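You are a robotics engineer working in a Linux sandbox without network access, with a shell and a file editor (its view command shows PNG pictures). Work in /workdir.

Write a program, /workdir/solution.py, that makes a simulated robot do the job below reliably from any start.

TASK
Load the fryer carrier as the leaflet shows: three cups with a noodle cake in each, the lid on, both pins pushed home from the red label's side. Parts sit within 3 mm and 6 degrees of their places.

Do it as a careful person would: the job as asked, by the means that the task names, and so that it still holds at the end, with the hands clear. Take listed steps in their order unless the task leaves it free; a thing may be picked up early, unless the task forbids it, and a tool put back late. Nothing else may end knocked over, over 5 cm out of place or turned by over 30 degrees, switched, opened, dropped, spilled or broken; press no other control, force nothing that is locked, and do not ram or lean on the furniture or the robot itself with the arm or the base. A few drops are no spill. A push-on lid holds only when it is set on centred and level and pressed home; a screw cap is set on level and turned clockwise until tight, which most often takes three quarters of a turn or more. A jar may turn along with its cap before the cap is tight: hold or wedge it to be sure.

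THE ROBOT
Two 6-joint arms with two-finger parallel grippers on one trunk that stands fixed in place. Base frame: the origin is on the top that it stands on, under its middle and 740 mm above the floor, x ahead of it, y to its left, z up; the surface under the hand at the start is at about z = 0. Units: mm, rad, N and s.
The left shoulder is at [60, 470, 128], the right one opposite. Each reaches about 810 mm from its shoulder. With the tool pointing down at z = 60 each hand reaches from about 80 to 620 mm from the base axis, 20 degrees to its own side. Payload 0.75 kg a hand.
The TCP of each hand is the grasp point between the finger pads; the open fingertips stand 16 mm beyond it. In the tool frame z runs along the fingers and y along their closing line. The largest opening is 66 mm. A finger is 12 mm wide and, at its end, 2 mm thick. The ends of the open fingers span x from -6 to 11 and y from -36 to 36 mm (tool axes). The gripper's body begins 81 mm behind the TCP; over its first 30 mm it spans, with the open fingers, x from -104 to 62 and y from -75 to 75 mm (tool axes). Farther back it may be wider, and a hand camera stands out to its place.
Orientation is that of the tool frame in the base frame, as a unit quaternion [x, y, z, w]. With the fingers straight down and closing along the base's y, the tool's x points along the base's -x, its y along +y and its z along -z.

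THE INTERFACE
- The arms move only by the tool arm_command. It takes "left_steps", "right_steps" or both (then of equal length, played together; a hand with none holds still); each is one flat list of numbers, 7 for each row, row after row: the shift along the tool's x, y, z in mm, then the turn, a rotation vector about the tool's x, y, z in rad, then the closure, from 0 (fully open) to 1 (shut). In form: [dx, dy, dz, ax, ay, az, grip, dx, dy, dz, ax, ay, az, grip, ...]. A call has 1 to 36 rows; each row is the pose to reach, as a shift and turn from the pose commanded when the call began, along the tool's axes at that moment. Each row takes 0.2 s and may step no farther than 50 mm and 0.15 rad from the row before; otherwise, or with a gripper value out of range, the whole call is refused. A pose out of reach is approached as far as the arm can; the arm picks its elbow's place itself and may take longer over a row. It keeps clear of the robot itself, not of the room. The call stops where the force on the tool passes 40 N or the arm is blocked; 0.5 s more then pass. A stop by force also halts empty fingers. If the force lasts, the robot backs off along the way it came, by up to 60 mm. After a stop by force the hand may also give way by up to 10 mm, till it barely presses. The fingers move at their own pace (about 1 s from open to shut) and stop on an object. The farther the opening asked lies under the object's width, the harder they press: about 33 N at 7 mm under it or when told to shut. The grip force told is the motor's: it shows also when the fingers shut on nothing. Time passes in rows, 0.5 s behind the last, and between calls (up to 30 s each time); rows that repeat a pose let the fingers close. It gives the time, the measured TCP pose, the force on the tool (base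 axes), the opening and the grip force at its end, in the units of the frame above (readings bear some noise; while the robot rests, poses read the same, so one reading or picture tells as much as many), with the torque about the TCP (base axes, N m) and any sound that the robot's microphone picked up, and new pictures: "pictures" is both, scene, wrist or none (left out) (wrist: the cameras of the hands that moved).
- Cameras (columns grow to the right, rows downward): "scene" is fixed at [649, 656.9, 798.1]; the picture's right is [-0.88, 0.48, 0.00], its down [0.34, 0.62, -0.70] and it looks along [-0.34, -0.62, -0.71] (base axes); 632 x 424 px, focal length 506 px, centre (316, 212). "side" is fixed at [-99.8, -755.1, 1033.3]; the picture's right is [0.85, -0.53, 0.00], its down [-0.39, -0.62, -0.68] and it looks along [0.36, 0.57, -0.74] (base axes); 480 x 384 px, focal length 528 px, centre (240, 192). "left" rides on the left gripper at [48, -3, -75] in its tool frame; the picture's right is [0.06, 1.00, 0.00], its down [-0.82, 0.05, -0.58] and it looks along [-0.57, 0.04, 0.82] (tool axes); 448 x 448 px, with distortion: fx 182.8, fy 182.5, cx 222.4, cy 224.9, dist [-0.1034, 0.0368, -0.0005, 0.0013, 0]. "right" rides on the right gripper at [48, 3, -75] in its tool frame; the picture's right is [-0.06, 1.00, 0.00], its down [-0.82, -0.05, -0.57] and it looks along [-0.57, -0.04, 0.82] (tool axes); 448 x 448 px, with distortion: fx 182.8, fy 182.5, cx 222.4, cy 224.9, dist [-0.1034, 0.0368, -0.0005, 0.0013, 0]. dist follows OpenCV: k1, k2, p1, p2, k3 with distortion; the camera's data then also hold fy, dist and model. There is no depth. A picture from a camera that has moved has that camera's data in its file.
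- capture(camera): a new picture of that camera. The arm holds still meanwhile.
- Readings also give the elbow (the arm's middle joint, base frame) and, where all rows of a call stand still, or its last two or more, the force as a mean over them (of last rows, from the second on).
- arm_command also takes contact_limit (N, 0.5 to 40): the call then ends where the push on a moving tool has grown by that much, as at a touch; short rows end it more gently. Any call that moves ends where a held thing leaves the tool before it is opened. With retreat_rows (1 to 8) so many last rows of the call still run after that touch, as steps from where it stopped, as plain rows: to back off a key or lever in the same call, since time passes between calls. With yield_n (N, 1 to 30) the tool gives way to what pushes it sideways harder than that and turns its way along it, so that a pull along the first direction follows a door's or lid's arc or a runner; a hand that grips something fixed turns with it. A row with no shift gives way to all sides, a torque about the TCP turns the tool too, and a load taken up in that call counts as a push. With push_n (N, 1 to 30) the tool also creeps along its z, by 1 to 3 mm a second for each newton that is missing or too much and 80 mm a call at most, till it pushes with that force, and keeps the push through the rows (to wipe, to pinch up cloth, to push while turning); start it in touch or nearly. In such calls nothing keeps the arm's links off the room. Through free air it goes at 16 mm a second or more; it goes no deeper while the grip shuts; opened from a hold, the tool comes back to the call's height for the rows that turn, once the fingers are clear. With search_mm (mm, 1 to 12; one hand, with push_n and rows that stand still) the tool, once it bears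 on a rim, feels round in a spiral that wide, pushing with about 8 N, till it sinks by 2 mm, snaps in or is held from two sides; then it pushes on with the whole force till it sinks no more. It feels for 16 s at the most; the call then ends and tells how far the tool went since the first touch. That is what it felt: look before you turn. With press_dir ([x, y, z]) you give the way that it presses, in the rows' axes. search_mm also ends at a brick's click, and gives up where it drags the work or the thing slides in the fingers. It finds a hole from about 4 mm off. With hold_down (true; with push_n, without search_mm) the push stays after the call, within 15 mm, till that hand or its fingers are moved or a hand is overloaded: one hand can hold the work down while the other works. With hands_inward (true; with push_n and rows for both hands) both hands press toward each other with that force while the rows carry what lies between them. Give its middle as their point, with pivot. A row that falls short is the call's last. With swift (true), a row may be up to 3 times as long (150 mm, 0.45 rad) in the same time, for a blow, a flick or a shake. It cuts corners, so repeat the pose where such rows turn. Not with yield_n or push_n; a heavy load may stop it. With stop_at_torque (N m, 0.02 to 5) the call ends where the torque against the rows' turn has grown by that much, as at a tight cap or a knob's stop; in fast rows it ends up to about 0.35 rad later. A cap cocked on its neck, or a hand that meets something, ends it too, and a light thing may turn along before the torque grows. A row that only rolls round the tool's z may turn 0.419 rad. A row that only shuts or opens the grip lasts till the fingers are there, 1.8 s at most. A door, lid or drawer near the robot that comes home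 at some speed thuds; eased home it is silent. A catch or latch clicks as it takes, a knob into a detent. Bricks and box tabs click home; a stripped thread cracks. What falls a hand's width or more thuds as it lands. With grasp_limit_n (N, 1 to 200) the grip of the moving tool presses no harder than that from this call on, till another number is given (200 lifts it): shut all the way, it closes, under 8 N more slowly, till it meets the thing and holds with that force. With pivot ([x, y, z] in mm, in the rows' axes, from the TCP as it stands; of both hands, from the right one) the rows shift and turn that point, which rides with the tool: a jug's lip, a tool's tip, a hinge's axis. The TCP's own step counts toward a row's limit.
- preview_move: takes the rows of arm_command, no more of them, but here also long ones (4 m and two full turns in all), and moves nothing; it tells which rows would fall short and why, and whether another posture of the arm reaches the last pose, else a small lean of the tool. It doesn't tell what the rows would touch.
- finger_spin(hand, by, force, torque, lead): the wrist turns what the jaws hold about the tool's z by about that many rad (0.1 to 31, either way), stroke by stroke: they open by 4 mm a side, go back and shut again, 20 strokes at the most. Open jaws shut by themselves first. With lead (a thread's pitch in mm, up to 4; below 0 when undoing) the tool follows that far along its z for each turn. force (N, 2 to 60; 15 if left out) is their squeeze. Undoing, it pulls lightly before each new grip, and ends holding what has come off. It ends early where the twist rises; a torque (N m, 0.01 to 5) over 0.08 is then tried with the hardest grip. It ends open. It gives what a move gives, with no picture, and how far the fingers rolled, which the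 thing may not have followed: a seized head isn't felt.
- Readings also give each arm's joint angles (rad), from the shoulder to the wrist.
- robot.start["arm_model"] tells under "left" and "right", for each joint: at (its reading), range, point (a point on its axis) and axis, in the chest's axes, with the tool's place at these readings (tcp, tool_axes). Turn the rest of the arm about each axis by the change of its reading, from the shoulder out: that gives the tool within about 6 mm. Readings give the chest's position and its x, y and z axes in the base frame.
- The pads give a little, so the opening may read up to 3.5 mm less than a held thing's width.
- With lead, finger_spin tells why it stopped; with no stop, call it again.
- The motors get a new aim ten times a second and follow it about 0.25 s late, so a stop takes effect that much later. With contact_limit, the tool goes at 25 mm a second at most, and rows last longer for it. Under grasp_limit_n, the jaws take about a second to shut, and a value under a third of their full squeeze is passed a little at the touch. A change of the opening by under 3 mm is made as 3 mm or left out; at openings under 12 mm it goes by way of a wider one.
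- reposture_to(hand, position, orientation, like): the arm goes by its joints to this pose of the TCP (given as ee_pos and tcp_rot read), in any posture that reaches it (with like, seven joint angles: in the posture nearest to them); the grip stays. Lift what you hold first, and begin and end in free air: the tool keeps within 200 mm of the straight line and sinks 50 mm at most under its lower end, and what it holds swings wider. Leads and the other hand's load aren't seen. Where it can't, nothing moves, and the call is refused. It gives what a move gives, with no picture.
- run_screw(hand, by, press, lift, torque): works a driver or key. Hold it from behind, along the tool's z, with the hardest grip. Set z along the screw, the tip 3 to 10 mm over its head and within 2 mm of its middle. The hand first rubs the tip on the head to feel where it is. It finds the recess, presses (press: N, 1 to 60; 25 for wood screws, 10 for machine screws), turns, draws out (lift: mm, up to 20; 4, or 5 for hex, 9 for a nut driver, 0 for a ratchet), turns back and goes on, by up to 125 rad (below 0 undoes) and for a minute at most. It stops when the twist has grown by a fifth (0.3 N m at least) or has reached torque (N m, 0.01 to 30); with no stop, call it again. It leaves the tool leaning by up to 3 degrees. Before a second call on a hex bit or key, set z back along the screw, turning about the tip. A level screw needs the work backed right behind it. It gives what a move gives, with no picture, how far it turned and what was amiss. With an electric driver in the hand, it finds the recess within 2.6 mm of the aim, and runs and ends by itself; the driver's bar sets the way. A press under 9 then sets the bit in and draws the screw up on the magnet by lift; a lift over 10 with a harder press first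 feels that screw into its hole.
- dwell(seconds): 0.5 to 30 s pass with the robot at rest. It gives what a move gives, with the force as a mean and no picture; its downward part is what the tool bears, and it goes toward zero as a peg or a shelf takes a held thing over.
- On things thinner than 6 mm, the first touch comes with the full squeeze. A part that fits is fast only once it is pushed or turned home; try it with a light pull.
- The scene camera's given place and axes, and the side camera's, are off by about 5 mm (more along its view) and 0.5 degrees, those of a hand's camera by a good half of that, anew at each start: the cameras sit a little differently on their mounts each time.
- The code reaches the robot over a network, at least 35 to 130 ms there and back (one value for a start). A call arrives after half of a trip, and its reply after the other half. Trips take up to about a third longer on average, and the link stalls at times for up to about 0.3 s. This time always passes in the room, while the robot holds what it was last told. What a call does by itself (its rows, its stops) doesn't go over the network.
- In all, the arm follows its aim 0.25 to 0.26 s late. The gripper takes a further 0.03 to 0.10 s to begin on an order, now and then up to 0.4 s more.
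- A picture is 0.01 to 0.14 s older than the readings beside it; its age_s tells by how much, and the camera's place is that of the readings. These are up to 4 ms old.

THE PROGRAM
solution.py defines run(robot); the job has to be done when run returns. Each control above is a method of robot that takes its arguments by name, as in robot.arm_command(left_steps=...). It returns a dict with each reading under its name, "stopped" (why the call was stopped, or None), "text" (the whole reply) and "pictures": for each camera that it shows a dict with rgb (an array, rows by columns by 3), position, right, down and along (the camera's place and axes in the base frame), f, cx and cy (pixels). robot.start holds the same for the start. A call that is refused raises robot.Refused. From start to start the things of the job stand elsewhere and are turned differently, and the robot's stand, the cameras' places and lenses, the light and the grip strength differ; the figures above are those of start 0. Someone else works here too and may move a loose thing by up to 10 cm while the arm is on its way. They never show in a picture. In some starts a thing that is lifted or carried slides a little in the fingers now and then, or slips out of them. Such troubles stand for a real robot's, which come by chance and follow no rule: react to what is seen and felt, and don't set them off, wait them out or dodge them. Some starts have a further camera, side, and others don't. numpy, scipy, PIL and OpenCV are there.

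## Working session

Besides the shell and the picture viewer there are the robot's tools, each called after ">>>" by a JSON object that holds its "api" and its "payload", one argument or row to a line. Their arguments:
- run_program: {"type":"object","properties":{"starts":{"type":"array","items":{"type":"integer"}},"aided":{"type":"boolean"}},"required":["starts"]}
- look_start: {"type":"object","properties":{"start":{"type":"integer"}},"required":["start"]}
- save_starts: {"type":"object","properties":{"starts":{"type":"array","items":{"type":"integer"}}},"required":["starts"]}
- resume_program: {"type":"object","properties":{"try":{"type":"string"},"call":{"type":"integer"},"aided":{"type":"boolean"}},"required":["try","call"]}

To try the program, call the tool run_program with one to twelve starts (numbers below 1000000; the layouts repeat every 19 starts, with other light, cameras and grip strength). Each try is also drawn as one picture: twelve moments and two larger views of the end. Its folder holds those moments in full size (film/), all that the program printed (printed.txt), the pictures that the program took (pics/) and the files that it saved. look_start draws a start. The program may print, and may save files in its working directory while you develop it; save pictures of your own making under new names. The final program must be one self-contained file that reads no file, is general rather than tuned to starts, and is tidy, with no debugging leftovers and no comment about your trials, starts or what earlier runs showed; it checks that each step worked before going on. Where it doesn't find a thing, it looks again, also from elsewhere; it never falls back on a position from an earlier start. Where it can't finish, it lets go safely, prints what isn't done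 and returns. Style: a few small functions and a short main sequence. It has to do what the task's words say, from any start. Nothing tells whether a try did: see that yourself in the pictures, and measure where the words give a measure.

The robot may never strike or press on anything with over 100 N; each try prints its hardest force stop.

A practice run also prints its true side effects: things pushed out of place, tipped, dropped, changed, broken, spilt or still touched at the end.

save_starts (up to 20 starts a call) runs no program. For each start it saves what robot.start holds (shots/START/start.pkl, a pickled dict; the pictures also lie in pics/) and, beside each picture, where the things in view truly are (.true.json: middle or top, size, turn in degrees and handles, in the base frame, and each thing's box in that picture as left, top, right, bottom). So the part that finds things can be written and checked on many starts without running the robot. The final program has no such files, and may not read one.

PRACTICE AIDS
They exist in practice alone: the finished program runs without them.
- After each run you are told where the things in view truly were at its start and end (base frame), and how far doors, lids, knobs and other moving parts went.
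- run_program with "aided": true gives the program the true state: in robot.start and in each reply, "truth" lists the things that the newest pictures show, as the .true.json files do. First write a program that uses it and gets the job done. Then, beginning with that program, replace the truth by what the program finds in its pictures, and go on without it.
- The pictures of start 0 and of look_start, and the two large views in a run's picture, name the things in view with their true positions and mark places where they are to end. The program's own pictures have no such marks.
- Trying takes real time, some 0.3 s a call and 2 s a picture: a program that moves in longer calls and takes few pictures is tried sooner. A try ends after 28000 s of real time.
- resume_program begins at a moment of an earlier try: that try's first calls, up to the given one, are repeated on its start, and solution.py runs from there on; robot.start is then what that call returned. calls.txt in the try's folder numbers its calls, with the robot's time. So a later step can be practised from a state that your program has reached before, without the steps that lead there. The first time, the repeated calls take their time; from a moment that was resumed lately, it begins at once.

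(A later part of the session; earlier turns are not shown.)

```bash
cd /workdir && cat src/p6_search.py src/p7_moves.py
```

```text
# ---------------------------------------------------------------- finding things

# Bearing from the left shoulder, radius and pitch; the right arm mirrors them.
LOOKOUTS = [(bearing, 220, 0.05) for bearing in (-0.05, -0.7, -1.35, -2.0)] \
    + [(bearing, 400, 0.25) for bearing in (-1.25, -0.85, -0.45, -0.05)]
# Back from a thing, aside of it, height, heading and pitch.
VANTAGES = ((30, 0, 200, 0, 0), (10, 30, 150, 1.2, 0), (10, -30, 150, -1.2, 0), (110, 0, 145, 0, 0.3),
            (50, 0, 145, 0.4, -0.1))
ALL_ROUND = [(75 * np.cos(heading), -75 * np.sin(heading), 145, heading, 0) for heading in np.linspace(-2.1, 2.1, 5)]
PARTS = (CARRIER, LID, CAKE, CUP, PIN)


def look_around(cell):
    """Pictures of the whole table, from places that differ a little each time."""
    views = []
    for arm in cell.arms:
        for bearing, radius, pitch in LOOKOUTS + RANDOM.uniform(-1, 1, (len(LOOKOUTS), 3)) * (0.06, 10, 0.03):
            facing = flat(*arm.shoulder[:2], 0, bearing * np.sign(arm.shoulder[1]))
            cell.go_above(arm, facing @ hand_down((radius, 0, 310), RANDOM.uniform(-0.2, 0.2), pitch))
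            views.append(cell.capture(arm))
        cell.park(arm)
    return views + [cell.capture(name) for name in cell.fixed_cameras]


def edge_support(view, kind, tilt, marks, yaws, step):
    """How well the kind's outline lies on edges, for each yaw and each place of its mark on a grid."""
    back, outline = inv(view.camera()), kind.outline(2000 * kind.resting(tilt)[2, :3])
    outline = outline[np.linspace(0, len(outline) - 1, 48).astype(int)]
    marks = np.float32(carry(back, marks))
    chosen = view.shows(marks)
    if kind.colour:
        coloured = ~chosen | (view.colour(kind.colour)[view.cells(marks)] > 0.6)
        patches = cv2.connectedComponents(np.uint8(np.pad(coloured, 1, constant_values=True)))[1]
        chosen &= coloured & (np.bincount(patches.ravel())[patches[1:-1, 1:-1]] * step ** 2 < 8000)
    support = np.zeros((len(yaws), *chosen.shape), np.float32)
    edges = view.edge_map(kind.layer, 2.5 if step < 6 else 4)
    batches = np.array_split(np.argwhere(chosen), 1 + chosen.sum() // 3000)
    for (k, yaw), batch in itertools.product(enumerate(yaws), batches):
        turn = (back @ flat(0, 0, 0, yaw) @ kind.resting(tilt))[:3, :3].T
        points = marks[*batch.T, None] + np.float32((outline[:, :3] - kind.mark) @ turn)
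        along = view.project(points + np.float32(outline[:, 3:] @ turn)) - view.project(points)
        direction = np.round(np.arctan2(along[..., 0], -along[..., 1]) / np.pi * 12).astype(int) % 12
        support[k, *batch.T] = edges[*view.cells(points), direction].mean(1)
    return np.maximum(support, 0) ** 2


def likely_spots(views, kind, tilt):
    """Rough spots on the table, first those that the views together speak for most."""
    step, mark = np.clip(kind.radius / 14, 4, 16), carry(kind.resting(tilt), kind.mark)
    marks = np.mgrid[-200:760:step, -620:620:step, :1][..., 0].T + (0, 0, mark[2])
    yaws = np.arange(12) * np.pi / 12 if tilt else kind.yaws(0, 1.2 * step / kind.radius)
    supports = (edge_support(view, kind, tilt, marks, yaws, step) for view in views)
    total = sum(maximum_filter(support, (1, 3, 3)) + 0.3 * support for support in supports)
    while total.max() > 0.01:
        k, *cell = np.unravel_index(total.argmax(), total.shape)
        yield flat(*marks[*cell, :2], 0, yaws[k]) @ flat(*-mark[:2])
        total[:, norm(marks - marks[*cell], axis=2) < 10 + kind.radius / 3] = 0


def shown_length(view, thing):
    """How many pixels of a thing's outline a view shows; much less where it cuts the outline off."""
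    local = inv(view.camera()) @ thing.pose()
    points, _, _, lengths, _ = view.strokes(local, thing.kind.outline(inv(local)[:3, 3]))
    shown = view.shows(points)
    return lengths @ shown * shown.mean() ** 2


def clearest(cell, views, thing):
    lengths = {view: shown_length(view, thing) for view in views if view.arm}
    least = max(40, 0.3 * max(lengths.values(), default=0))
    clear = sorted((view for view in lengths if lengths[view] > least), key=lengths.get, reverse=True)
    return [view for arm in cell.arms for view in [view for view in clear if view.arm is arm][:3 + 2 * thing.dropped]]


def is_bare(cell, thing, spot):
    """Whether the thing could be at the spot without being inside another."""
    together = [other for other in cell.things if {other.kind, thing.kind} == {CAKE, DISH}]
    return cell.room_for(thing.kind, spot, [thing, *together]) > -10


def confirm(cell, views, thing, spot):
    """Take the thing to be near the spot if the hands' clearest views agree; True if they leave no doubt.

    One that fell may lie on its side.
    """
    before, options = copy.deepcopy(vars(cell.belief)), []
    in_dish = any((abs((inv(dish.pose()) @ spot)[:2, 3]) < (122, 92)).all() for dish in cell.known(DISH))
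    spot = flat(*spot[:2, 3], DISH_FLOOR * in_dish, yaw_of(spot))
    thing.put(spot, 0, 0)
    views = clearest(cell, views, thing)
    for tilt, yaw in [(0, 0)] + [(LYING, k * np.pi / 6) for k in range(6)] * thing.dropped:
        thing.put(spot @ flat(0, 0, 0, yaw), 8 + thing.kind.radius / 20, 12 if tilt else 5, tilt)
        fits = [cell.observe(view, thing, 2, 1) for view in views]
        if sum(map(bool, fits)) > 0.4 * len(fits) and is_bare(cell, thing, thing.spot()):
            on_edges, length = sum(fit.score * fit.length for fit in fits), sum(fit.length for fit in fits)
            options.append((0.55 * length - on_edges, tilt, on_edges > GOOD * length + 40, dict(vars(cell.belief))))
        vars(cell.belief).update(copy.deepcopy(before))
    if not options:
        thing.lose()
        return False
    _, thing.tilt, sure, learnt = cheapest(options)
    vars(cell.belief).update(learnt)
    return sure


def looks_open(view, cup, end):
    """1 where an end of the cup shows the shiny inside, -1 where it shows the even mesh, 0 where it isn't seen."""
    face = inv(view.camera()) @ cup.pose() @ frame((0, 0, CUP_HEIGHT / 2), (0, end, 0)) @ flat(0, 0, CUP_HEIGHT / 2)
    eye, grid = inv(face)[:3, 3], np.mgrid[-24:25, -24:25, :1][..., 0].T
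    points, inside = carry(face, grid), norm(grid, axis=2) < 21
    if not (0.25 < eye[2] / norm(eye) < 0.98 and view.shows(points[inside]).all()):
        return 0
    light = cv2.GaussianBlur(view.lab()[..., 0][view.cells(points)], (0, 0), 2.5)[inside]
    return np.clip(2 * np.log(light.std() / light.mean() / 0.07 + 1e-9), -1, 1)


def examine(cell, thing):
    """Make sure of a thing from close by, and of which end of a fallen cup is the open one."""
    arm = cell.nearest_arm(thing.pose())
    views = [cell.capture(arm) for _ in visit(cell, arm, thing, ALL_ROUND if thing.dropped else VANTAGES)]
    if not confirm(cell, views, thing, thing.spot()):
        thing.lose()
    elif thing.dropped and thing.kind is CUP:
        if sum(looks_open(view, thing, 0) - looks_open(view, thing, np.pi) for view in views) < 0:
            thing.put(thing.spot() @ flat(0, 0, 0, np.pi), 2, 3, np.pi - thing.tilt)


def identify(cell, views, kinds):
    """Find the missing things of these kinds in the views."""
    for kind, tilt in itertools.product(kinds, (0, LYING)):
        spots, spare_tries = likely_spots(views, kind, tilt), 4
        for thing in [thing for thing in cell.missing(kind) if thing.dropped or not tilt]:
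            while spare_tries and not thing.found and (spot := next(spots, None)) is not None:
                if is_bare(cell, thing, spot):
                    if not confirm(cell, views, thing, spot) and thing.found:
                        examine(cell, thing)
                    spare_tries -= not thing.found


def search(cell, views, kinds):
    """Look, and look again from elsewhere, for the missing things of these kinds; returns the last views."""
    identify(cell, views, kinds if views else ())
    for again in (False, True):
        missing = [thing for kind in kinds for thing in cell.missing(kind)]
        for thing in missing:
            thing.lose(dropped=again)
        if missing:
            identify(cell, views := look_around(cell), kinds)
    if not cell.carrier.found:
        raise Setback("the carrier is not found")
    return views


def visit(cell, arm, thing, vantages=VANTAGES):
    """Take the hand to places that show a thing from several sides, and yield at each."""
    for back, aside, height, heading, pitch in vantages:
        centre = thing.pose()[:3, 3]
        radius = min(norm((centre - arm.shoulder)[:2]), 570) - back
        facing = flat(*arm.shoulder[:2], 0, arm.bearing(centre))
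        for dodge in ((0, 0), (0, 50), (0, -50), (-40, 80), (-40, -80), (0, 120), (0, -120)):
            pose = facing @ flat(*dodge) @ hand_down((radius, aside, height), heading, pitch)
            joints = arm.solve(pose)
            if joints is not None and cell.clearance(arm.hull(joints, OPEN)) > 25:
                cell.park(cell.other(arm))
                cell.travel(arm, pose)
                yield
                break


def calibrate(cell, arm):
    """Learn the arm's errors by looking at the carrier from several sides."""
    seen = [bool(cell.observe(cell.capture(arm), cell.carrier, 1, 0.5)) for _ in visit(cell, arm, cell.carrier)]
    if sum(seen) < 3 or not any(seen[-2:]):
        cell.carrier.lose()
        raise Setback("the carrier is not seen well")


# ---------------------------------------------------------------- choosing grasps

# Height and heading of the pinch on the part, the width felt, the openings asked for around it and on it,
# the force limit, and the height over its seat at which the part is lined up.
Grasp = collections.namedtuple("Grasp", "height heading width opening closing force entry")
GRASPS = {CUP: Grasp(33, 0, 55, OPEN, 0, 22, 20), CAKE: Grasp(27, 0, 42, OPEN, 41, 4, 46),
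          LID: Grasp(17, np.pi / 2, 15.6, 40, 0, 200, 31), PIN: Grasp(1.5, 0, 17.5, 31, 0, 200, 0)}
PINCH = frame((2.5, 0, 10))
PITCHES = (0.05, 0.25, 0.45, 0.62, 0.78, 0.9)
# A way to have a part at its goal, and a plan to pick a part up for that way.
Way = collections.namedtuple("Way", "cost arm grip spot tilt roll brace", defaults=(None, 0, 0, None))
Plan = collections.namedtuple("Plan", "cost way thing grip")


def grip_on(kind, pitch, reverse=False):
    """The tool's pose in the part's frame."""
    return hand_down((0, 0, GRASPS[kind].height), GRASPS[kind].heading + np.pi * reverse, pitch) @ inv(PINCH)


def cramp(arm, pose, hull):
    """How much the hand crowds the foot and the shoulder of its own arm."""
    foot = distance_to(hull, drum(108, 0, 98, *arm.shoulder[:2])).min()
    shoulder = norm((carry(pose, [(0, 50, -100), (0, -50, -100)]) - arm.shoulder)[:, :2], axis=1).min()
    return max(10 - foot, 0) / 3 + max(148 - shoulder, 0) / 2


def effort(cell, arm, pose, gap, ignore=(), lean=False):
    """How awkward a pose of the hand is; infinite where it can't be taken. With lean it may be tilted to reach."""
    stretch = arm.stretch(pose)
    joints = arm.solve(pose) if 150 < stretch < STRETCH + (70 if lean else -5) and pose[2, 2] < -0.5 else None
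    if joints is None or joints[4] < 0.2 or arm.solve(raised(pose, CRUISE - pose[2, 3]), joints) is None:
        return np.inf
    hull = arm.hull(joints, gap)
    room = min(cell.clearance(hull, ignore), carry(pose, HAND_BODY)[:, 2].min())
    if room < 1:
        return np.inf
    reach = max(stretch - 520, 0) / 30 + max(stretch - STRETCH, 0) / 4
    wrist = abs(joints[3]) + 4 * max(0.6 - joints[4], 0) + (joints[5] / 2.7) ** 6
    doubt = sum(2 * np.exp(-norm(joints - posture) ** 2 / 0.25) for posture in arm.troubled)
    return 10 / room + cramp(arm, pose, hull) + reach + wrist + doubt + np.arccos(-pose[2, 2])


def best_turn(cell, arm, thing, pose, grip, lean=False):
    """The easiest way to have the part at a pose with this grip: its effort, and the part's turn about its axis."""
    turns = [flat(0, 0, 0, 2 * np.pi * k / thing.kind.turns) for k in range(thing.kind.turns)]
    if lean and thing.kind is PIN:
        turns += [frame(turn=(roll, 0, 0)) for roll in (-0.2, -0.1, 0.1, 0.2)]
    gap = GRASPS[thing.kind].opening
    return cheapest((effort(cell, arm, pose @ turn @ grip, gap, [thing], lean) + 25 * abs(turn[2, 1]), turn)
                    for turn in turns)


def holds_on(cell, kind):
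    """Each arm with each grip that it may take on a part."""
    pitches = (-0.45, -0.25) * (kind is PIN) + PITCHES
    return [(arm, grip_on(kind, pitch, reverse)) for arm in cell.arms for pitch in pitches
            for reverse in {False, kind is PIN}]


def ways_to(cell, thing, spot, holds, tilt=0):
    pose = spot @ thing.kind.resting(tilt)
    ways = [Way(best_turn(cell, arm, thing, pose, grip)[0], arm, grip, spot, tilt) for arm, grip in holds]
    return [way for way in ways if way.cost < np.inf]


def plan_pick(cell, thing, pose, ways):
    best = Plan(np.inf, None, thing, None)
    for way in sorted(ways, key=lambda way: way.cost):
        if way.cost < best.cost:
            cost, turn = best_turn(cell, way.arm, thing, pose, way.grip, lean=True)
            best = cheapest([best, Plan(way.cost + cost, way, thing, turn @ way.grip)])
    return best


def free_spots(cell, thing):
    """Bare places for the part, first those that both arms reach best."""
    places = sorted(itertools.product(range(70, 500, 30), range(-300, 301, 30)),
                    key=lambda place: max(norm(place - arm.shoulder[:2]) for arm in cell.arms))
    for place, yaw in itertools.product(places, thing.kind.yaws(0, np.pi / 4)):
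        if cell.room_for(thing.kind, flat(*place, 0, yaw), [thing]) > 25:
            yield flat(*place, 0, yaw)


def plan_relay(cell, things, ways):
    """The pick that brings a part to a spot from which it can go one of the ways; its cost is that of both moves."""
    options, kind = [], things[0].kind
    for spot in itertools.islice(free_spots(cell, things[0]), 400):
        onward = plan_pick(cell, things[0], spot @ kind.resting(), ways).cost
        if onward < np.inf:
            there = ways_to(cell, things[0], spot, holds_on(cell, kind))
            plan = cheapest(plan_pick(cell, thing, thing.pose(), there) for thing in things)
            options.append(plan._replace(cost=plan.cost + onward))
        if len(options) >= 16:
            break
    return cheapest(options)


def plan_turn(cell, thing):
    """The pick that sets a tipped part upright or, where there is none, lays it so that there is."""
    holds = [(arm, grip_on(thing.kind, side * pitch)) for arm in cell.arms for side in (1, -1)
             for pitch in (0.62, 0.78, 0.95, LYING, 2.2, 2.5)]
    spots = list(itertools.islice(free_spots(cell, thing), 0, 40, 10))
    upright, lying = [way for spot in spots for way in ways_to(cell, thing, spot, holds)], []
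    plan = plan_pick(cell, thing, thing.pose(), upright)
    for spot, yaw in itertools.product(spots if plan.cost > 8 else (), thing.kind.yaws(LYING, np.pi / 3)):
        spot = spot @ flat(0, 0, 0, yaw)
        onward = plan_pick(cell, thing, spot @ thing.kind.resting(LYING), upright).cost
        if onward < 8:
            lying += [way._replace(cost=way.cost + onward) for way in ways_to(cell, thing, spot, holds, LYING)]
    return cheapest([plan, plan_pick(cell, thing, thing.pose(), lying)])


# ---------------------------------------------------------------- handling

def yellow_share(view, cake, height=CAKE_HEIGHT, radius=12):
    """How yellow the view is along a ring round the cake's axis."""
    ring = carry(inv(view.camera()) @ cake.pose(), circle(np.array((0, 0, height)), radius)[:, :3])
    shown = view.shows(ring)
    return view.colour("yellow")[view.cells(ring[shown])].mean() if shown.mean() > 0.5 else 0


def is_holding(arm, view):
    """The gap tells, but not of a cake: the fingers are not shut on it, which would crush it."""
    if arm.load.kind is CAKE:
        return yellow_share(view, arm.load) > 0.5
    return abs(arm.gap - GRASPS[arm.load.kind].width) < 6


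def check_load(cell, arm, view, play=(0.4, 0.4, 0.4), sliding=3):
    """Measure how the part sits in the fingers: as grasped or slid down, unless a turn fits clearly better."""
    thing, guess, fits = arm.load, arm.pose() @ arm.grasped, []
    pinch, down = inv(arm.grasped) @ PINCH, np.r_[guess[2, :3], 0, 0, 0]
    for margin, cov in ((0, moved_spread(pinch, spread(play, (1, 0.7, 1))) + sliding ** 2 * np.outer(down, down)),
                        (0.12, moved_spread(pinch, spread((7, 0.4, 7), (1, 15, 1))))):
        pose, score = cell.measure(view, thing, guess, cov)
        if score > GOOD:
            fits.append((margin - score, margin, inv(arm.pose()) @ pose))
    if not fits or not is_holding(arm, view):
        raise Setback(f"the {thing.kind.name} has slipped")
    _, turned, thing.seat = cheapest(fits)
    if turned or not sliding:
        arm.grasped = thing.seat


def look(cell, arm, thing, shift=4, degrees=2):
    """Check the hand's load and the place of a thing on the table in a new picture."""
    view = cell.capture(arm)
    if arm.load:
        check_load(cell, arm, view)
    if shown_length(view, thing) > 5 and not (cell.observe(view, thing, shift, degrees)
                                              or cell.observe(view, thing, 12, 8)):
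        thing.lose()
        raise Setback(f"the {thing.kind.name} is not where it was")
    return view


def lower(arm, pose, within=1.5):
    """Go down to a pose without overshooting it; False if the hand is held up."""
    if arm.pose()[2, 3] > pose[2, 3] + 12:
        arm.slide(raised(pose, 7), 6)
    for _ in range(4):
        arm.slide(pose, 4)
        if arm.pose()[2, 3] < pose[2, 3] + within:
            return True
    return False


def pick(cell, plan):
    arm, thing, grasp = plan.way.arm, plan.thing, GRASPS[plan.thing.kind]
    over = carry(thing.pose(), thing.kind.points)[:, 2].max() - (thing.pose() @ plan.grip @ PINCH)[2, 3] + 18
    cell.go_above(arm, thing.pose() @ plan.grip)
    arm.set_fingers(grasp.opening)
    planned = thing.pose()
    look(cell, arm, thing, 6, 4)
    arm.slide(raised(thing.pose() @ plan.grip, over + 15), 20)
    look(cell, arm, thing)
    pose = thing.pose() @ plan.grip
    moved = norm((thing.pose() - planned)[:3, 3])
    if moved > 15 or moved > 3 and effort(cell, arm, pose, arm.gap, [thing], True) == np.inf:
        raise Setback(f"the {thing.kind.name} needs another grasp")
    arm.settle(raised(pose, over), (1.5, 1.5, 4))
    if not lower(arm, pose, 2):
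        raise Setback(f"the hand doesn't get down to the {thing.kind.name}")
    arm.settle(pose, (2, 2, 2), 3)
    arm.set_fingers(grasp.closing, grasp.force)
    if abs(arm.gap - grasp.width) > 5:
        raise Setback(f"the {thing.kind.name} was missed")
    arm.load, arm.grasped = thing, twist(step_of(inv(arm.pose()) @ pose) * (1, 0, 1, 0, 1, 0)) @ inv(plan.way.grip)
    thing.attach(arm, arm.grasped)
    arm.setbacks = 0
    check_load(cell, arm, cell.capture(arm), (1.5, 0.4, 1), 0)
    arm.rise(pose[2, 3] + 40, 8)


def feel_in(arm, pose):
    """Go down to a pose just inside an opening, circling where the part is held up on the rim."""
    for radius in (2, 3.5):
        arm.slide(pose, 3)
        if arm.pose()[2, 3] > pose[2, 3] + 3.5:
            arm.wiggle(radius)
        if arm.pose()[2, 3] <= pose[2, 3] + 3.5:
            return True
    return False


def let_go(arm):
    grasp = GRASPS[arm.load.kind]
    arm.set_fingers(grasp.opening)
    if grasp.width + 10 < arm.gap < grasp.opening - 5:
        arm.set_fingers(arm.gap - 3)
    arm.load = None
    arm.rise(arm.pose()[2, 3] + 65)


def put_down(cell, arm, spot, tilt=0):
    thing, pose = arm.load, spot @ arm.load.kind.resting(tilt)
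    pose = pose @ best_turn(cell, arm, thing, pose, inv(thing.seat))[1]
    cell.go_above(arm, pose @ inv(thing.seat))
    arm.slide(raised(pose @ inv(thing.seat), 30), 15)
    with contextlib.suppress(Setback):
        check_load(cell, arm, cell.capture(arm))
    lower(arm, raised(pose @ inv(thing.seat), -0.5))
    thing.put(spot, 4, 3, tilt)
    let_go(arm)


def move(cell, plan):
    if not plan.way:
        raise Setback(f"no way to move the {plan.thing.kind.name}")
    pick(cell, plan)
    put_down(cell, plan.way.arm, plan.way.spot, plan.way.tilt)


def empty_hand(cell, arm):
    """Set the arm's load down on the nearest bare place."""
    if arm.load:
        spots = sorted(free_spots(cell, arm.load), key=lambda spot: norm((spot - arm.pose())[:2, 3]))
        for tilt, spot in itertools.product((0, LYING), spots):
            if cheapest(ways_to(cell, arm.load, spot, [(arm, inv(arm.load.seat))], tilt))[0] < 5:
                return put_down(cell, arm, spot, tilt)
        raise Setback(f"no room to set the {arm.load.kind.name} down")


def stand_up(cell, thing):
    """Turn a part that fell until it is seen to stand upright."""
    for _ in range(4):
        examine(cell, thing)
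        if not thing.found:
            break
        if not thing.tilt:
            thing.dropped = False
            return
        move(cell, plan_turn(cell, thing))
    raise Setback(f"the {thing.kind.name} doesn't stand upright")


def fetch(cell, kind, ways_for):
    """Get a part into a hand, held for one of the ways that ways_for(holds) gives; returns that way."""
    for arm in cell.arms:
        if arm.load and arm.load.kind is kind and not arm.load.dropped and arm.setbacks < 2:
            if ways := ways_for([(arm, inv(arm.load.seat))]):
                return cheapest(ways)
        empty_hand(cell, arm)
    loose = cell.loose(kind)
    for thing in loose:
        if thing.dropped:
            stand_up(cell, thing)
    ways = ways_for(holds_on(cell, kind))
    if not loose or not ways:
        raise Setback(f"the {kind.name}'s place is out of reach" if loose else f"no {kind.name} is found")
    plan = cheapest(plan_pick(cell, thing, thing.pose(), ways) for thing in loose)
    if plan.cost > cheapest(ways).cost + 4 and (relay := plan_relay(cell, loose, ways))[0] + 1.5 < plan.cost:
        move(cell, relay)
        plan = plan_pick(cell, relay.thing, relay.thing.pose(), ways)
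    if not plan.way:
        raise Setback(f"no way to reach the {kind.name}")
    pick(cell, plan)
    return plan.way
```

```bash
cd /workdir && cat src/p8_job.py; cat dev.py; cat sub.py; cat res.py; cat lg.sh; ls runs | tail -20
```

```text
# ---------------------------------------------------------------- the steps of the job

MIDDLE = (280, 0)


def pin_seat(y, depth=SHANK, roll=0):
    return frame((depth - 8 - PIN_TIP, y, HOLE), (roll, 0, 0))


def depth_of(seat):
    return seat[0, 3] + 8 + PIN_TIP


def seated(cell, kind, y):
    return next((thing for thing in cell.known(kind)
                 if thing.holder is cell.carrier and abs(thing.seat[1, 3] - y) < 20), None)


def is_in_place(cell, view, thing):
    if thing.kind is CAKE:
        return yellow_share(view, thing) > 0.5
    pose, score = cell.measure(view, thing, thing.pose(), spread(1.5, 1.5))
    off = step_of(inv(thing.pose()) @ pose)
    return score > GOOD and norm(off[:2]) < 5 and abs(off[2]) < 7 and norm(off[3:5]) < 0.1


def sits_at(cell, arm, thing, seat, from_here):
    """The view, taken at once or from another side, that shows a part at its seat in the carrier, or None."""
    thing.attach(cell.carrier, seat)
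    for _ in itertools.chain([None] * from_here, visit(cell, arm, thing)):
        if is_in_place(cell, view := look(cell, arm, cell.carrier), thing):
            return view
    thing.lose()
    return None


def close_on_carrier(cell, arm, grip, opening, closing=0, force=200):
    """Bring the open fingers down to a pose on the carrier, and close them."""
    cell.go_above(arm, cell.carrier.pose() @ grip)
    arm.set_fingers(opening)
    look(cell, arm, cell.carrier)
    arm.slide(raised(cell.carrier.pose() @ grip, 30), 15)
    look(cell, arm, cell.carrier)
    pose = cell.carrier.pose() @ grip
    arm.settle(raised(pose, 20), (1, 1, 2))
    lower(arm, raised(pose, 1), 1.5)
    arm.settle(pose, (1.5, 1.5, 0.9), 5)
    arm.set_fingers(closing, force)
    arm.send([np.zeros(6)] * 3)
    cell.carrier.loosen(4, 2)


def coax_in(cell, cake, view):
    """While a cake is seen caught on its cup's rim, centre it between the fingers from one side after another."""
    headings = [0, np.pi / 2, np.pi / 4, 3 * np.pi / 4]
    while yellow_share(view, cake, RIM - cake.seat[2, 3], 27) > 0.16:
        if not headings:
            raise Setback("the cake is caught on the rim")
        over_rim = flat(0, cake.seat[1, 3], RIM + 10, headings.pop())
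        grips = [over_rim @ hand_down((0, 0, 0), heading + aside, pitch) @ inv(PINCH)
                 for heading in (0, np.pi) for aside in (0, -0.3, 0.3) for pitch in PITCHES]
        cost, arm, grip = cheapest((effort(cell, arm, cell.carrier.pose() @ grip, OPEN), arm, grip)
                                   for arm in cell.arms for grip in grips)
        if cost < np.inf:
            close_on_carrier(cell, arm, grip, OPEN, 46, GRASPS[CAKE].force)
            arm.set_fingers(OPEN)
            arm.rise(arm.pose()[2, 3] + 65)
            view = look(cell, arm, cell.carrier)


def bring(cell, kind, seat):
    """Bring a cup, a cake or the lid to its seat and let go of it; returns the arm and the part."""
    lowest = cell.carrier.pose() @ raised(seat, 25 * (kind is CAKE))
    arm = fetch(cell, kind, functools.partial(ways_to, cell, Thing(Belief(), kind), lowest)).arm
    thing, entry = arm.load, GRASPS[kind].entry
    turn = best_turn(cell, arm, thing, lowest, inv(thing.seat))[1]

    def goal(above=0, aside=0):
        return cell.carrier.pose() @ flat(aside, 0, above) @ seat @ turn @ inv(thing.seat)

    cell.go_above(arm, goal(0, -70 * (kind is LID)))
    look(cell, arm, cell.carrier)
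    if kind is LID:
        arm.slide(goal(max(entry + 10, arm.pose()[2, 3] - goal()[2, 3] - 15)), 15)
    arm.slide(goal(entry + 10), 15)
    look(cell, arm, cell.carrier)
    arm.settle(goal(entry), (0.8, 0.8, 2.5), 10)
    cell.carrier.loosen(1, 0.5)
    if kind is CAKE:
        release = goal(RIM + 5 - carry(goal(), hand_points(42))[:, 2].min())
        arrived = lower(arm, release, 3) and arm.settle(release, (1.2, 1.2, 2), 5)
        arrived = arrived or norm(gap_between(release, arm.pose())[:3]) < 3
    else:
        arrived = feel_in(arm, goal(entry - 13)) and lower(arm, goal(-1), 3)
        check_load(cell, arm, cell.capture(arm))
        arrived = arrived and (inv(cell.carrier.pose()) @ thing.pose())[2, 3] < seat[2, 3] + 4
    if not arrived:
        raise Setback(f"the {kind.name} doesn't go in")
    thing.attach(cell.carrier, seat @ turn)
    let_go(arm)
    return arm, thing


def set_in(cell, kind, y, height):
    """Fill a seat, unless a part that got away already sits in it."""
    seat = flat(0, y, height)
    stray = seated(cell, kind, y) or next(iter(cell.missing(kind)), None)
    view = stray and sits_at(cell, cell.nearest_arm(cell.carrier.pose() @ seat), stray, seat, False)
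    view = view or sits_at(cell, *bring(cell, kind, seat), seat, True)
    if not view:
        raise Setback(f"the {kind.name} doesn't sit in its place")
    if kind is CAKE:
        coax_in(cell, seated(cell, CAKE, y), view)


def braces(cell, arm, y):
    """Ways to press the shut fingers on the lid, the nearer to the post the better: cost, pose and hull."""
    tips, options = inv(frame(FINGER[1] * (1, 0, 1))), []
    points = [(0, along, RIM + (31 if abs(along) < 28 else 4)) for along in (-75, -42, -15, 15, 42, 75)]
    for point, heading, pitch in itertools.product(points, np.arange(12) * np.pi / 6, (0.2, 0.45, 0.65, 0.85)):
        grip = hand_down(point, heading, pitch) @ tips
        cost = effort(cell, arm, cell.carrier.pose() @ raised(grip, 8), 0) + abs(point[1] - y) / 35
        if cost < np.inf and (joints := arm.solve(cell.carrier.pose() @ grip)) is not None:
            options.append((cost, grip, arm.hull(joints, 0)))
    return sorted(options, key=lambda option: option[0])


def ways_to_post(cell, y, holds):
    """Ways to feed a pin into the post while the other hand holds the carrier down."""
    ways, braces_of, gap = [], functools.cache(lambda arm: braces(cell, arm, y)), GRASPS[PIN].opening
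    for (arm, grip), roll in itertools.product(holds, (0, -0.25, 0.25)):
        poses = [cell.carrier.pose() @ raised(pin_seat(y, depth, roll), up) @ grip
                 for depth, up in ((20, 0), (-12, 0), (-12, 70))]
        cost = max(effort(cell, arm, pose, gap) for pose in poses) + 6 * abs(roll) + 3 * (grip[0, 0] > 0)
        if cost < np.inf:
            hull, best = np.vstack([arm.hull(arm.solve(pose), gap) for pose in poses]), (np.inf,)
            for more, hold, other_hull in braces_of(cell.other(arm)):
                room = room_between(hull, other_hull) if more < best[0] else 0
                best = cheapest([best, (more + 10 / room if room > 1 else np.inf, hold)])
            ways += [Way(cost + best[0], arm, grip, roll=roll, brace=best[1])] if best[0] < np.inf else []
    return ways


def brace(cell, arm, grip):
    """Hold the carrier down by pressing the shut fingers on the lid."""
    cell.go_above(arm, cell.carrier.pose() @ grip)
    look(cell, arm, cell.carrier)
    arm.set_fingers(0, 10)
    pose = cell.carrier.pose() @ grip
    arm.slide(raised(pose, 45), 15)
    arm.settle(raised(pose, 35), (3, 3, 5))
    arm.bracing = True
    lower(arm, pose, 2)
    arm.send([np.zeros(6)] * 10, push_n=25, hold_down=True, press_dir=[float(v) for v in -arm.pose()[2, :3]])
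    cell.carrier.loosen(6, 1.5)


def unbrace(arm):
    if arm.bracing:
        arm.bracing = False
        arm.rise(CRUISE - 10)
        arm.set_fingers(OPEN)


def feed_pin(cell, arm, y, roll, lift):
    """Push the pin at its hole for as long as it advances, giving way up and down; returns how deep it got."""
    seat, depths = arm.load.seat, []

    def goal(depth):
        return cell.carrier.pose() @ raised(pin_seat(y, depth, roll), lift) @ inv(seat)

    def reached():
        return depth_of(inv(cell.carrier.pose()) @ arm.pose() @ seat)

    arm.settle(goal(-2.5), (1.2, 1.2, 0.7), 8, carry(seat, (PIN_TIP, 0, 0)))
    while True:
        for _ in range(2):
            arm.slide(goal(reached() + 3), 3)
        upward = cell.reply[arm.side + "_force"][2]
        lift += 0.3 * (np.clip(upward, -9, 9) - np.clip(upward, -4, 4))
        look(cell, arm, cell.carrier)
        depths.append(reached())
        if norm(step_of(inv(seat) @ arm.load.seat)[3:]) > 0.25:
            raise Setback("the pin has turned in the fingers")
        missed = len(depths) > 1 and depths[-1] < 1.5
        if missed or depths[-1] > 18 or len(depths) > 3 and depths[-1] < depths[-4] + 2.5:
            return depths[-1]


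def look_across(cell, arm):
    """Measure the held pin's height and slope, which its own hand's camera tells badly, with the other camera."""
    view, pin = cell.capture(cell.other(arm)), arm.load
    if shown_length(view, pin) > 40 and cell.observe(view, cell.carrier, 1, 0.5):
        pose, score = cell.measure(view, pin, pin.pose(), spread((1.5, 0.4, 2.5), (2, 5, 0.5)))
        if score > GOOD:
            pin.seat = inv(arm.pose()) @ pose


def draw_back(cell, arm):
    depth = depth_of(inv(cell.carrier.pose()) @ arm.pose() @ arm.grasped)
    arm.settle(flat(*cell.carrier.pose()[:2, 0] * -max(1.5 * depth + 9, 1)) @ arm.pose(), 2.5, 5)


def insert_pin(cell, arm, y, roll):
    """Put the pin so far into its post that the gripper can span its head and the post."""
    def before_hole(distance):
        return cell.carrier.pose() @ pin_seat(y, -distance, roll) @ inv(arm.load.seat)

    cell.go_above(arm, before_hole(12))
    look(cell, arm, cell.carrier)
    arm.slide(raised(before_hole(12), 12), 15)
    arm.slide(before_hole(9), 3)
    for lift in (0, 2, -2, 4, -4):
        look(cell, arm, cell.carrier)
        look_across(cell, arm)
        try:
            depth = feed_pin(cell, arm, y, roll, lift)
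        except Setback:
            draw_back(cell, arm)
            raise
        if depth > 12:
            arm.load.attach(cell.carrier, pin_seat(y, depth, roll))
            return let_go(arm)
        draw_back(cell, arm)
    raise Setback("the pin doesn't go in")


def plan_squeeze(cell, y, depth):
    """The arm and its pose on the carrier for one finger on the pin's head and one behind the post, over the hole."""
    span = 16 + PIN_HEAD + PIN_TIP - depth
    grips = [frame((8 - span / 2, y, HOLE), (tilt, 0, 0)) @ frame(turn=(0, -0.11, 0))
             @ hand_down((0, 0, 3), heading) @ frame((-3.5, 0, -16))
             for tilt in np.linspace(-0.75, 0.75, 11) for heading in (-np.pi / 2, np.pi / 2)]
    return cheapest((effort(cell, arm, cell.carrier.pose() @ grip, OPEN, cell.known(PIN)), arm, grip)
                    for arm in cell.arms for grip in grips)


def squeeze_pin(cell, pin, y):
    """Push the pin home; the fingers' gap and a picture tell that it is."""
    cost, arm, grip = plan_squeeze(cell, y, depth_of(pin.seat))
    if cost == np.inf:
        raise Setback("a pin is out of reach")
    close_on_carrier(cell, arm, grip, OPEN)
    gap = arm.gap
    arm.set_fingers(min(gap + 12, OPEN))
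    arm.rise(arm.pose()[2, 3] + 45, 8)
    view = look(cell, arm, cell.carrier)
    pose, score = cell.measure(view, pin, cell.carrier.pose() @ pin_seat(y), spread((6, 1, 1), (12, 2, 2)))
    if score > GOOD:
        pin.seat = flat((inv(cell.carrier.pose()) @ pose)[0, 3], y, HOLE)
    elif gap < 30:
        pin.lose()
    if score <= GOOD or not 38 < gap < 41.5 or depth_of(pin.seat) < SHANK - 2:
        raise Setback("the pin is not home")


def pin_effort(cell, posts, shift):
    """How awkward the worst of these posts, or of the loose pins, would be with the carrier shifted."""
    cell.belief.state[cell.carrier.slot] += shift
    pose, riders = cell.carrier.pose(), [thing for thing in cell.things if cell.carrier in (thing, thing.holder)]
    cost, holds = np.inf, holds_on(cell, PIN)
    if not any(shift) or cell.room_for(CARRIER, pose, riders) > 8:
        costs = [plan_squeeze(cell, y, 20)[0] + (0 if seated(cell, PIN, y) else cheapest(ways_to_post(cell, y, holds))[0])
                 for y in posts]
        costs += [plan_pick(cell, pin, pin.pose(), [Way(0, *hold) for hold in holds]).cost for pin in cell.loose(PIN)]
        cost = min(max(costs), 100 + norm(pose[:2, 3] - MIDDLE))
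    cell.belief.state[cell.carrier.slot] -= shift
    return cost


def ease_carrier(cell, posts):
    """Where a post can't be worked on well, draw the carrier a little way by the lid's knob."""
    cost, lid = pin_effort(cell, posts, np.zeros(3)), seated(cell, LID, 0)
    if cost < (100 if cell.carrier_drawn else 15):
        return
    shifts = [35 * np.array((np.cos(angle), np.sin(angle), 0)) for angle in np.arange(8) * np.pi / 4]
    eased, shift = cheapest((pin_effort(cell, posts, shift), shift) for shift in shifts)
    if eased + 2 < cost:
        ways = ways_to(cell, lid, raised(frame(shift) @ lid.pose(), 10), holds_on(cell, LID))
        plan = plan_pick(cell, lid, lid.pose(), ways)
        if not plan.way:
            raise Setback("the carrier can't be drawn nearer")
        arm = plan.way.arm
        close_on_carrier(cell, arm, lid.seat @ plan.grip, GRASPS[LID].opening)
        arm.slide(frame(shift) @ arm.pose(), 4)
        cell.carrier.put(frame(shift) @ cell.carrier.pose(), 6, 4)
        cell.carrier_drawn = True
        arm.set_fingers(GRASPS[LID].opening)
        arm.rise(arm.pose()[2, 3] + 65)
        look(cell, arm, cell.carrier)


def lock(cell, y):
    for arm in cell.arms:
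        empty_hand(cell, arm)
    ease_carrier(cell, [post for post in POSTS if post >= y])
    if not seated(cell, PIN, y):
        way = fetch(cell, PIN, functools.partial(ways_to_post, cell, y))
        brace(cell, cell.other(way.arm), way.brace)
        insert_pin(cell, way.arm, y, way.roll)
        cell.park(way.arm)
        unbrace(cell.other(way.arm))
    squeeze_pin(cell, seated(cell, PIN, y), y)


def get_ready(cell):
    """Find everything, and calibrate both arms on the carrier."""
    for thing in cell.things:
        thing.lose()
    views = search(cell, [], (CARRIER,))
    identify(cell, views, (LEAFLET,))
    for arm in cell.arms:
        calibrate(cell, arm)
    identify(cell, views, (LEAFLET, DISH))
    search(cell, views, PARTS)


def clear_hand(cell, arm):
    """Lift the hand clear, letting go of anything but a load that it holds well."""
    unbrace(arm)
    for height, wider in ((0, 15), (CRUISE + 40, OPEN)):
        arm.rise(height)
        if arm.load and not is_holding(arm, cell.capture(arm)):
            arm.load.lose(dropped=True)
            arm.load = None
        if not arm.load and arm.gap < OPEN - 5:
            arm.set_fingers(min(arm.gap + wider, OPEN))


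def recover(cell):
    """Get the hands clear and look for whatever has been lost."""
    cell.moved_last.troubled.append(cell.moved_last.joints)
    for arm in sorted(cell.arms, key=lambda arm: arm.bracing):
        arm.setbacks += 1
        clear_hand(cell, arm)
    search(cell, [cell.capture(arm) for arm in cell.arms], PARTS)


def withdraw(cell):
    for arm in cell.arms:
        empty_hand(cell, arm)
        cell.park(arm)


def works(cell, step, *arguments):
    try:
        step(cell, *arguments)
    except (Setback, cell.robot.Refused, np.linalg.LinAlgError) as trouble:
        print("Setback:", trouble)
        return False
    return True


def attempt(cell, step, *arguments):
    """Try a step until it works, recovering in between; False if it never does."""
    for _ in range(7):
        if works(cell, step, *arguments):
            return True
        if not any(works(cell, recover) for _ in range(3)):
            break
    return False


def run(robot):
    cell = Cell(robot)
    for arm in cell.arms:
        find_fingers(cell, arm, View(robot.start["pictures"][arm.side], arm))
    steps = [("finding the parts", get_ready),
             *[(f"cup {k}", set_in, CUP, y, FLOOR) for k, y in enumerate(WELLS, 1)],
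             *[(f"cake {k}", set_in, CAKE, y, FLOOR + 3.5) for k, y in enumerate(WELLS, 1)],
             ("lid", set_in, LID, 0, RIM),
             *[(f"pin {k}", lock, y) for k, y in enumerate(POSTS, 1)]]
    while steps and attempt(cell, *steps[0][1:]):
        print("Done:", steps.pop(0)[0])
    if steps:
        print("Not done:", ", ".join(step[0] for step in steps))
    attempt(cell, withdraw)
# ---- development aids
import pickle, time as _time, builtins, sys, os, inspect
REC=[]; OVER=[0]; QUIET=[False]; MOVES=[]; CAMS={}; TRUTH=[None]; CELL=[None]
LOG=open('log.txt','w'); T0=_time.process_time()
def print(*a,**k):
    if not QUIET[0]: builtins.print(*a,**k,file=LOG,flush=True)
    if a and str(a[0]).startswith(('Setback','Not done','CRASH')): builtins.print('[%d]'%(len(REC)-1),*[str(x)[:150] for x in a])
    if a and str(a[0]).startswith('Done') and not QUIET[0]: builtins.print('   call',len(REC)-1,'cpu %.0f'%(_time.process_time()-T0),tr(),file=LOG,flush=True)
def tr(): return ' '.join('%s(%d,%d,%d|%d,%d)'%(t['name'][-4:].strip(),*t['centre'],t['yaw'],t['tilt']) for t in TRUTH[0] or [] if t['centre'][2]>24 and 'leaf' not in t['name'])
class Tap:
    def __init__(s,robot):
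        s.robot=robot; s.start=robot.start; s.Refused=robot.Refused; s.n=0; s.pre=[]
        if robot.start.get('time_s',1)>0.01 and os.path.exists('/workdir/resume.txt'):
            run,n=open('/workdir/resume.txt').read().split()
            s.pre=pickle.load(open(f'/workdir/runs/{run}/rec.pkl','rb'))[:int(n)+1]; s.start=s.pre[0][2]
        if os.path.exists('/workdir/restart.txt'): s.start=pickle.load(open('/workdir/shots/%s/start.pkl'%open('/workdir/restart.txt').read().strip(),'rb'))
        REC.append(('start',{},s.start)); TRUTH[0]=s.start.get('truth')
    def __getattr__(s,name):
        f=getattr(s.robot,name)
        def call(**k):
            s.n+=1; QUIET[0]=s.n<len(s.pre)
            if QUIET[0]: assert s.pre[s.n][0]==name,('desync',s.n)
            r=s.pre[s.n][2] if QUIET[0] else f(**k); REC.append((name,k,r))
            if r.get('truth') and r.get('pictures'): TRUTH[0]=r['truth']
            x=[l[:200] for l in r['text'].split('\n') if not l.startswith(('left_','right_','chest','time','truth','left joints','right joints','pictures','stops so far','taken'))]
            if x or r['stopped']: print('   [%d]'%s.n,x or r['stopped'])
            return r
        return call
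np.set_printoptions(precision=1,suppress=True,linewidth=200)
def show(e): return '%s %s'%(np.round(e[:3],1),np.round(np.degrees(e[3:]),1))
_follow=Arm.follow
def follow_logged(self,course):
    q0,p0=self.joints,self.play.copy()
    try: _follow(self,course)
    finally: MOVES.append((len(REC)-1,self.side,q0,p0,np.array(course),self.joints,self.softness(self.joints)))
Arm.follow=follow_logged
_settle=Arm.settle
def settle_logged(self,pose,*a,**k):
    n=len(REC); r=_settle(self,pose,*a,**k); print('  settle',r,len(REC)-n,show(gap_between(self.pose(),pose))); return r
Arm.settle=settle_logged
_fing=Arm.set_fingers
def fing_logged(self,o,*a):
    _fing(self,o,*a)
    if o==0 or abs(self.gap-o)>2: print('  fingers [%d]'%(len(REC)-1),self.side,o,self.gap,self.cell.reply[self.side+'_finger_force'])
Arm.set_fingers=fing_logged
_lower=lower
def lower(arm,pose,*a):
    n=len(REC); r=_lower(arm,pose,*a); print('  lower [%d]'%(len(REC)-1),r,len(REC)-n,show(gap_between(arm.pose(),pose)),arm.cell.reply[arm.side+'_force']); return r
_feel=feel_in
def feel_in(arm,pose):
    n=len(REC); r=_feel(arm,pose); print('  feel [%d]'%(len(REC)-1),r,len(REC)-n,show(gap_between(arm.pose(),pose)),arm.cell.reply[arm.side+'_force']); return r
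_feed=feed_pin
def feed_pin(cell,arm,y,roll,lift):
    r=_feed(cell,arm,y,roll,lift); print('  feed [%d]'%(len(REC)-1),lift,'%.1f'%r); return r
_across=look_across
def look_across(cell,arm):
    p=arm.load.pose(); _across(cell,arm); q=arm.load.pose(); T=[t for t in TRUTH[0] or [] if 'pin' in t['name'] and norm(t['centre']-p[:3,3])<30]
    print('  across [%d]'%(len(REC)-1),'z,slope %.1f %.1f -> %.1f %.1f'%(carry(p,(17,0,0))[2],np.degrees(p[2,0]),carry(q,(17,0,0))[2],np.degrees(q[2,0])),[(t['centre'][2],t['tilt']) for t in T])
_chk=check_load
def check_load(cell,arm,view,*a):
    g=arm.grasped; _chk(cell,arm,view,*a); e=step_of(inv(PINCH)@arm.load.seat@inv(g)@PINCH)
    print('  load [%d]'%(len(REC)-1),arm.load.kind.name,'ref' if a else 'TURNED' if g is not arm.grasped else '',show(e))
_ys=yellow_share
def yellow_share(view,cake,*a):
    r=_ys(view,cake,*a); print('  yellow',len(a),'%.2f'%r); return r
def entry_truth(arm,tag):
    if not (arm.load and arm.load.kind in (CAKE,CUP) and TRUTH[0]): return
    cell=arm.cell; cell.robot.capture(camera=arm.side); p=carry(arm.load.pose(),(0,0,18 if arm.load.kind is CAKE else 23)); C=cell.carrier.pose()
    near=lambda w:min([t for t in TRUTH[0] if w in t['name']],key=lambda t:norm((t['centre']-p)[:2]),default=None)
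    y=min(WELLS,key=lambda y:norm((carry(C,(0,y,0))-p)[:2])); me=near('noodle' if arm.load.kind is CAKE else 'cup')
    if not me or not near('fryer') or not near('cup'): return
    well=carry(truth_pose(near('fryer'))[1],(0,y,0)); tgt=np.array(near('cup')['centre']) if arm.load.kind is CAKE else well
    ty=arm.pose()[:2,1]; ty/=norm(ty); M=np.array([[-ty[1],ty[0]],ty])
    print('  ENTRY',tag,arm.load.kind.name,arm.side,'%.2f'%np.arccos(-arm.pose()[2,2]),*['%.1f'%v for v in (*M@(p-carry(C,(0,y,0)))[:2],*M@(me['centre']-tgt)[:2],*M@(tgt-well)[:2],me['centre'][2]-p[2],me['tilt'])])
def settle_entry(self,pose,*a,**k):
    r=settle_logged(self,pose,*a,**k)
    if a[1:]==(10,): entry_truth(self,'a')
    return r
Arm.settle=settle_entry
_pe=pin_effort
def pin_effort(cell,posts,shift):
    r=_pe(cell,posts,shift); print('  pin_effort',shift,'%.1f'%r); return r
_pick=pick
def pick(cell,plan):
    g=plan.thing.pose()@plan.grip
    print('PICK [%d]'%(len(REC)-1),plan.thing.kind.name,plan.way.arm.side,'cost %.1f'%plan.cost,g[:3,3],'pitch %.2f'%np.arccos(-g[2,2]),plan.way.arm.solve(g)); return _pick(cell,plan)
_capture=Cell.capture
def capture_logged(self,c):
    v=_capture(self,c); v.call=len(REC)-1; return v
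Cell.capture=capture_logged
_fit=View.fit
def fit_logged(self,outline_at,layer,guess,cov):
    f=_fit(self,outline_at,layer,guess,cov)
    fr=sys._getframe(1); th=fr.f_locals.get('thing'); name=th.kind.name if th else '-'
    cam=self.camera(); OVER[0]+=1; call=getattr(self,'call',0); CAMS[call]=cam
    print('  fit %d [%d] %s %s %.2f len %d moved %s at %s'%(OVER[0],call,fr.f_code.co_name[:4],name,f.score,f.length,show(gap_between(cam@f.pose,cam@guess)),np.round((cam@f.pose)[:3,3],1)))
    if QUIET[0]: return f
    im=cv2.resize(self.picture['rgb'],None,fx=2,fy=2,interpolation=cv2.INTER_CUBIC)
    o=outline_at(f.pose); X=carry(f.pose,o[:,:3])
    for u in self.project(X[self.shows(X)]): cv2.circle(im,tuple(int(v) for v in np.round(u*2+.5)),1,(255,0,255),-1)
    cv2.putText(im,'%d %s %.2f'%(OVER[0],name,f.score),(5,25),0,.8,(255,255,0),2)
    os.makedirs('ov',exist_ok=True); cv2.imwrite('ov/%03d.jpg'%OVER[0],im[:700,:,::-1] if self.arm else im[:,:,::-1],[1,80])
    return f
View.fit=fit_logged
def truth_pose(t):
    n=t['name']; c=np.array(t['centre']); a=np.radians(t['yaw'])
    if 'fryer' in n: return CARRIER,flat(c[0],c[1],0,a+np.pi/2)@flat(-74.5,0)
    if 'cup' in n: return CUP,flat(c[0],c[1],c[2]-23)
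    if 'noodle' in n: return CAKE,flat(c[0],c[1],c[2]-18)
    if 'lid' in n: return LID,flat(c[0],c[1],c[2]-15.5,a+np.pi/2)
    if 'pin' in n: return PIN,flat(c[0],c[1],c[2],a+np.pi/2)@flat(-17,0)
    if 'dish' in n: return DISH,flat(c[0],c[1],0,a+np.pi/2)
    if 'leaflet' in n: return LEAFLET,flat(c[0],c[1],0,a+np.pi/2)
    return None,None
if os.path.exists('/workdir/stub_identify'):
    def identify(cell,views,kinds=None):
        T=[t for v in views for t in REC[v.call][2].get('truth',[])]
        for t in T[::-1]:
            k,p=truth_pose(t)
            free=[x for x in cell.things if x.kind is k and not x.found]
            if k in kinds and free and p[2,3]<12 and all(norm((o.pose()-p)[:2,3])>20 for o in cell.known(k)): free[0].put(p,4,3)
_confirm=confirm
def confirm(cell,views,thing,pose):
    q=QUIET[0]; QUIET[0]=q or thing.dropped
    r=_confirm(cell,views,thing,pose); QUIET[0]=q; T=[truth_pose(t) for v in views for t in REC[v.call][2].get('truth',[])] if len(REC)>1 else []
    e=min([(norm((thing.pose()-p)[:2,3]),np.degrees(yaw_of(thing.pose()@inv(p)))) for k,p in T if k is thing.kind],default=(-1,0))
    print('CONFIRM [%d]'%(len(REC)-1),thing.kind.name,thing.found,'sure' if r else '',pose[:2,3],thing.pose()[:2,3],'%.0f'%np.degrees(yaw_of(thing.pose())),'err %.1f %.0f'%e if thing.found else '','tilt %.1f'%thing.tilt); return r
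_lo=looks_open
def looks_open(*a):
    r=_lo(*a); r and print('  open',a[2]>0,'%.1f'%r); return r
_run=run
if os.path.exists('/workdir/restart.txt'):
    _ready=get_ready
    def get_ready(cell): cell.reply=cell.robot.dwell(seconds=.5); _ready(cell)
_cell=Cell.__init__
def cell_init(self,r): _cell(self,r); CELL[0]=self
Cell.__init__=cell_init
def run(robot):
    try: _run(Tap(robot))
    except Exception:
        import traceback; print('CRASH',traceback.format_exc().strip().split('\n')[-1]); print(traceback.format_exc())
    finally:
        import resource; print('rss',resource.getrusage(0).ru_maxrss//1024)
        pickle.dump(REC,open('rec.pkl','wb')); pickle.dump((MOVES,CAMS,CELL[0].belief.state),open('moves.pkl','wb'))
if os.path.exists('/workdir/survey_only'):
    def _run(robot):
        cell=Cell(robot)
        for arm in cell.arms: find_fingers(cell, arm, View(robot.start["pictures"][arm.side], arm))
        get_ready(cell)
def sub(path,*pairs):
    s=open(path).read()
    for a,b in pairs:
        assert a in s,(path,a)
        s=s.replace(a,b)
    open(path,'w').write(s)
def between(path,a,b,new):
    s=open(path).read(); i=s.index(a); j=s.index(b,i) if b else len(s)
    open(path,'w').write(s[:i]+new+s[j:])
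import sys,glob,pickle,os,re,numpy as np
# final state from the truth in an aided run's record
for d in sorted(glob.glob('/workdir/runs/'+sys.argv[1])):
    L=open(d+'/log.txt').read(); R=pickle.load(open(d+'/rec.pkl','rb'))
    T=[r[2]['truth'] for r in R if r[2].get('truth') and r[2].get('pictures')]
    o=[]
    if T:
        T=T[-1]; c=[t for t in T if 'fryer' in t['name']]
        if c:
            c=c[0]; a=np.radians(c['yaw']+90); M=np.array([[np.cos(a),np.sin(a)],[-np.sin(a),np.cos(a)]])
            for t in T:
                p=M@(np.array(t['centre'][:2])-c['centre'][:2])+(74.5,0)
                if t is not c and 'leaf' not in t['name'] and t['centre'][2]>24: o.append('%s(%.0f,%.0f,%.0f|%.0f)'%(t['name'][-4:].strip(),*p,t['centre'][2],t['tilt']))
    print(os.path.basename(d),len(R),'cpu',re.findall(r'cpu (\d+)',L)[-1:], 'DONE' if 'Done: pin 2' in L else 'FAIL',' '.join(o))
#!/bin/bash
# lg.sh RUN FROM TO : log lines between two call numbers
awk -v a=$2 -v b=$3 '{ if (match($0,/\[[0-9]+\]/)) c=substr($0,RSTART+1,RLENGTH-2)+0; if (c>=a && c<=b) print }' runs/$1/log.txt | cut -c1-${4:-200}
028_start94
028_start95
028_start96
028_start98
029_start86
030_start86
031_start86
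032_start86
033_start86
034_start86
035_start86
036_start86
037_start101
037_start102
037_start109
037_start110
037_start111
037_start112
037_start113
037_start97
```

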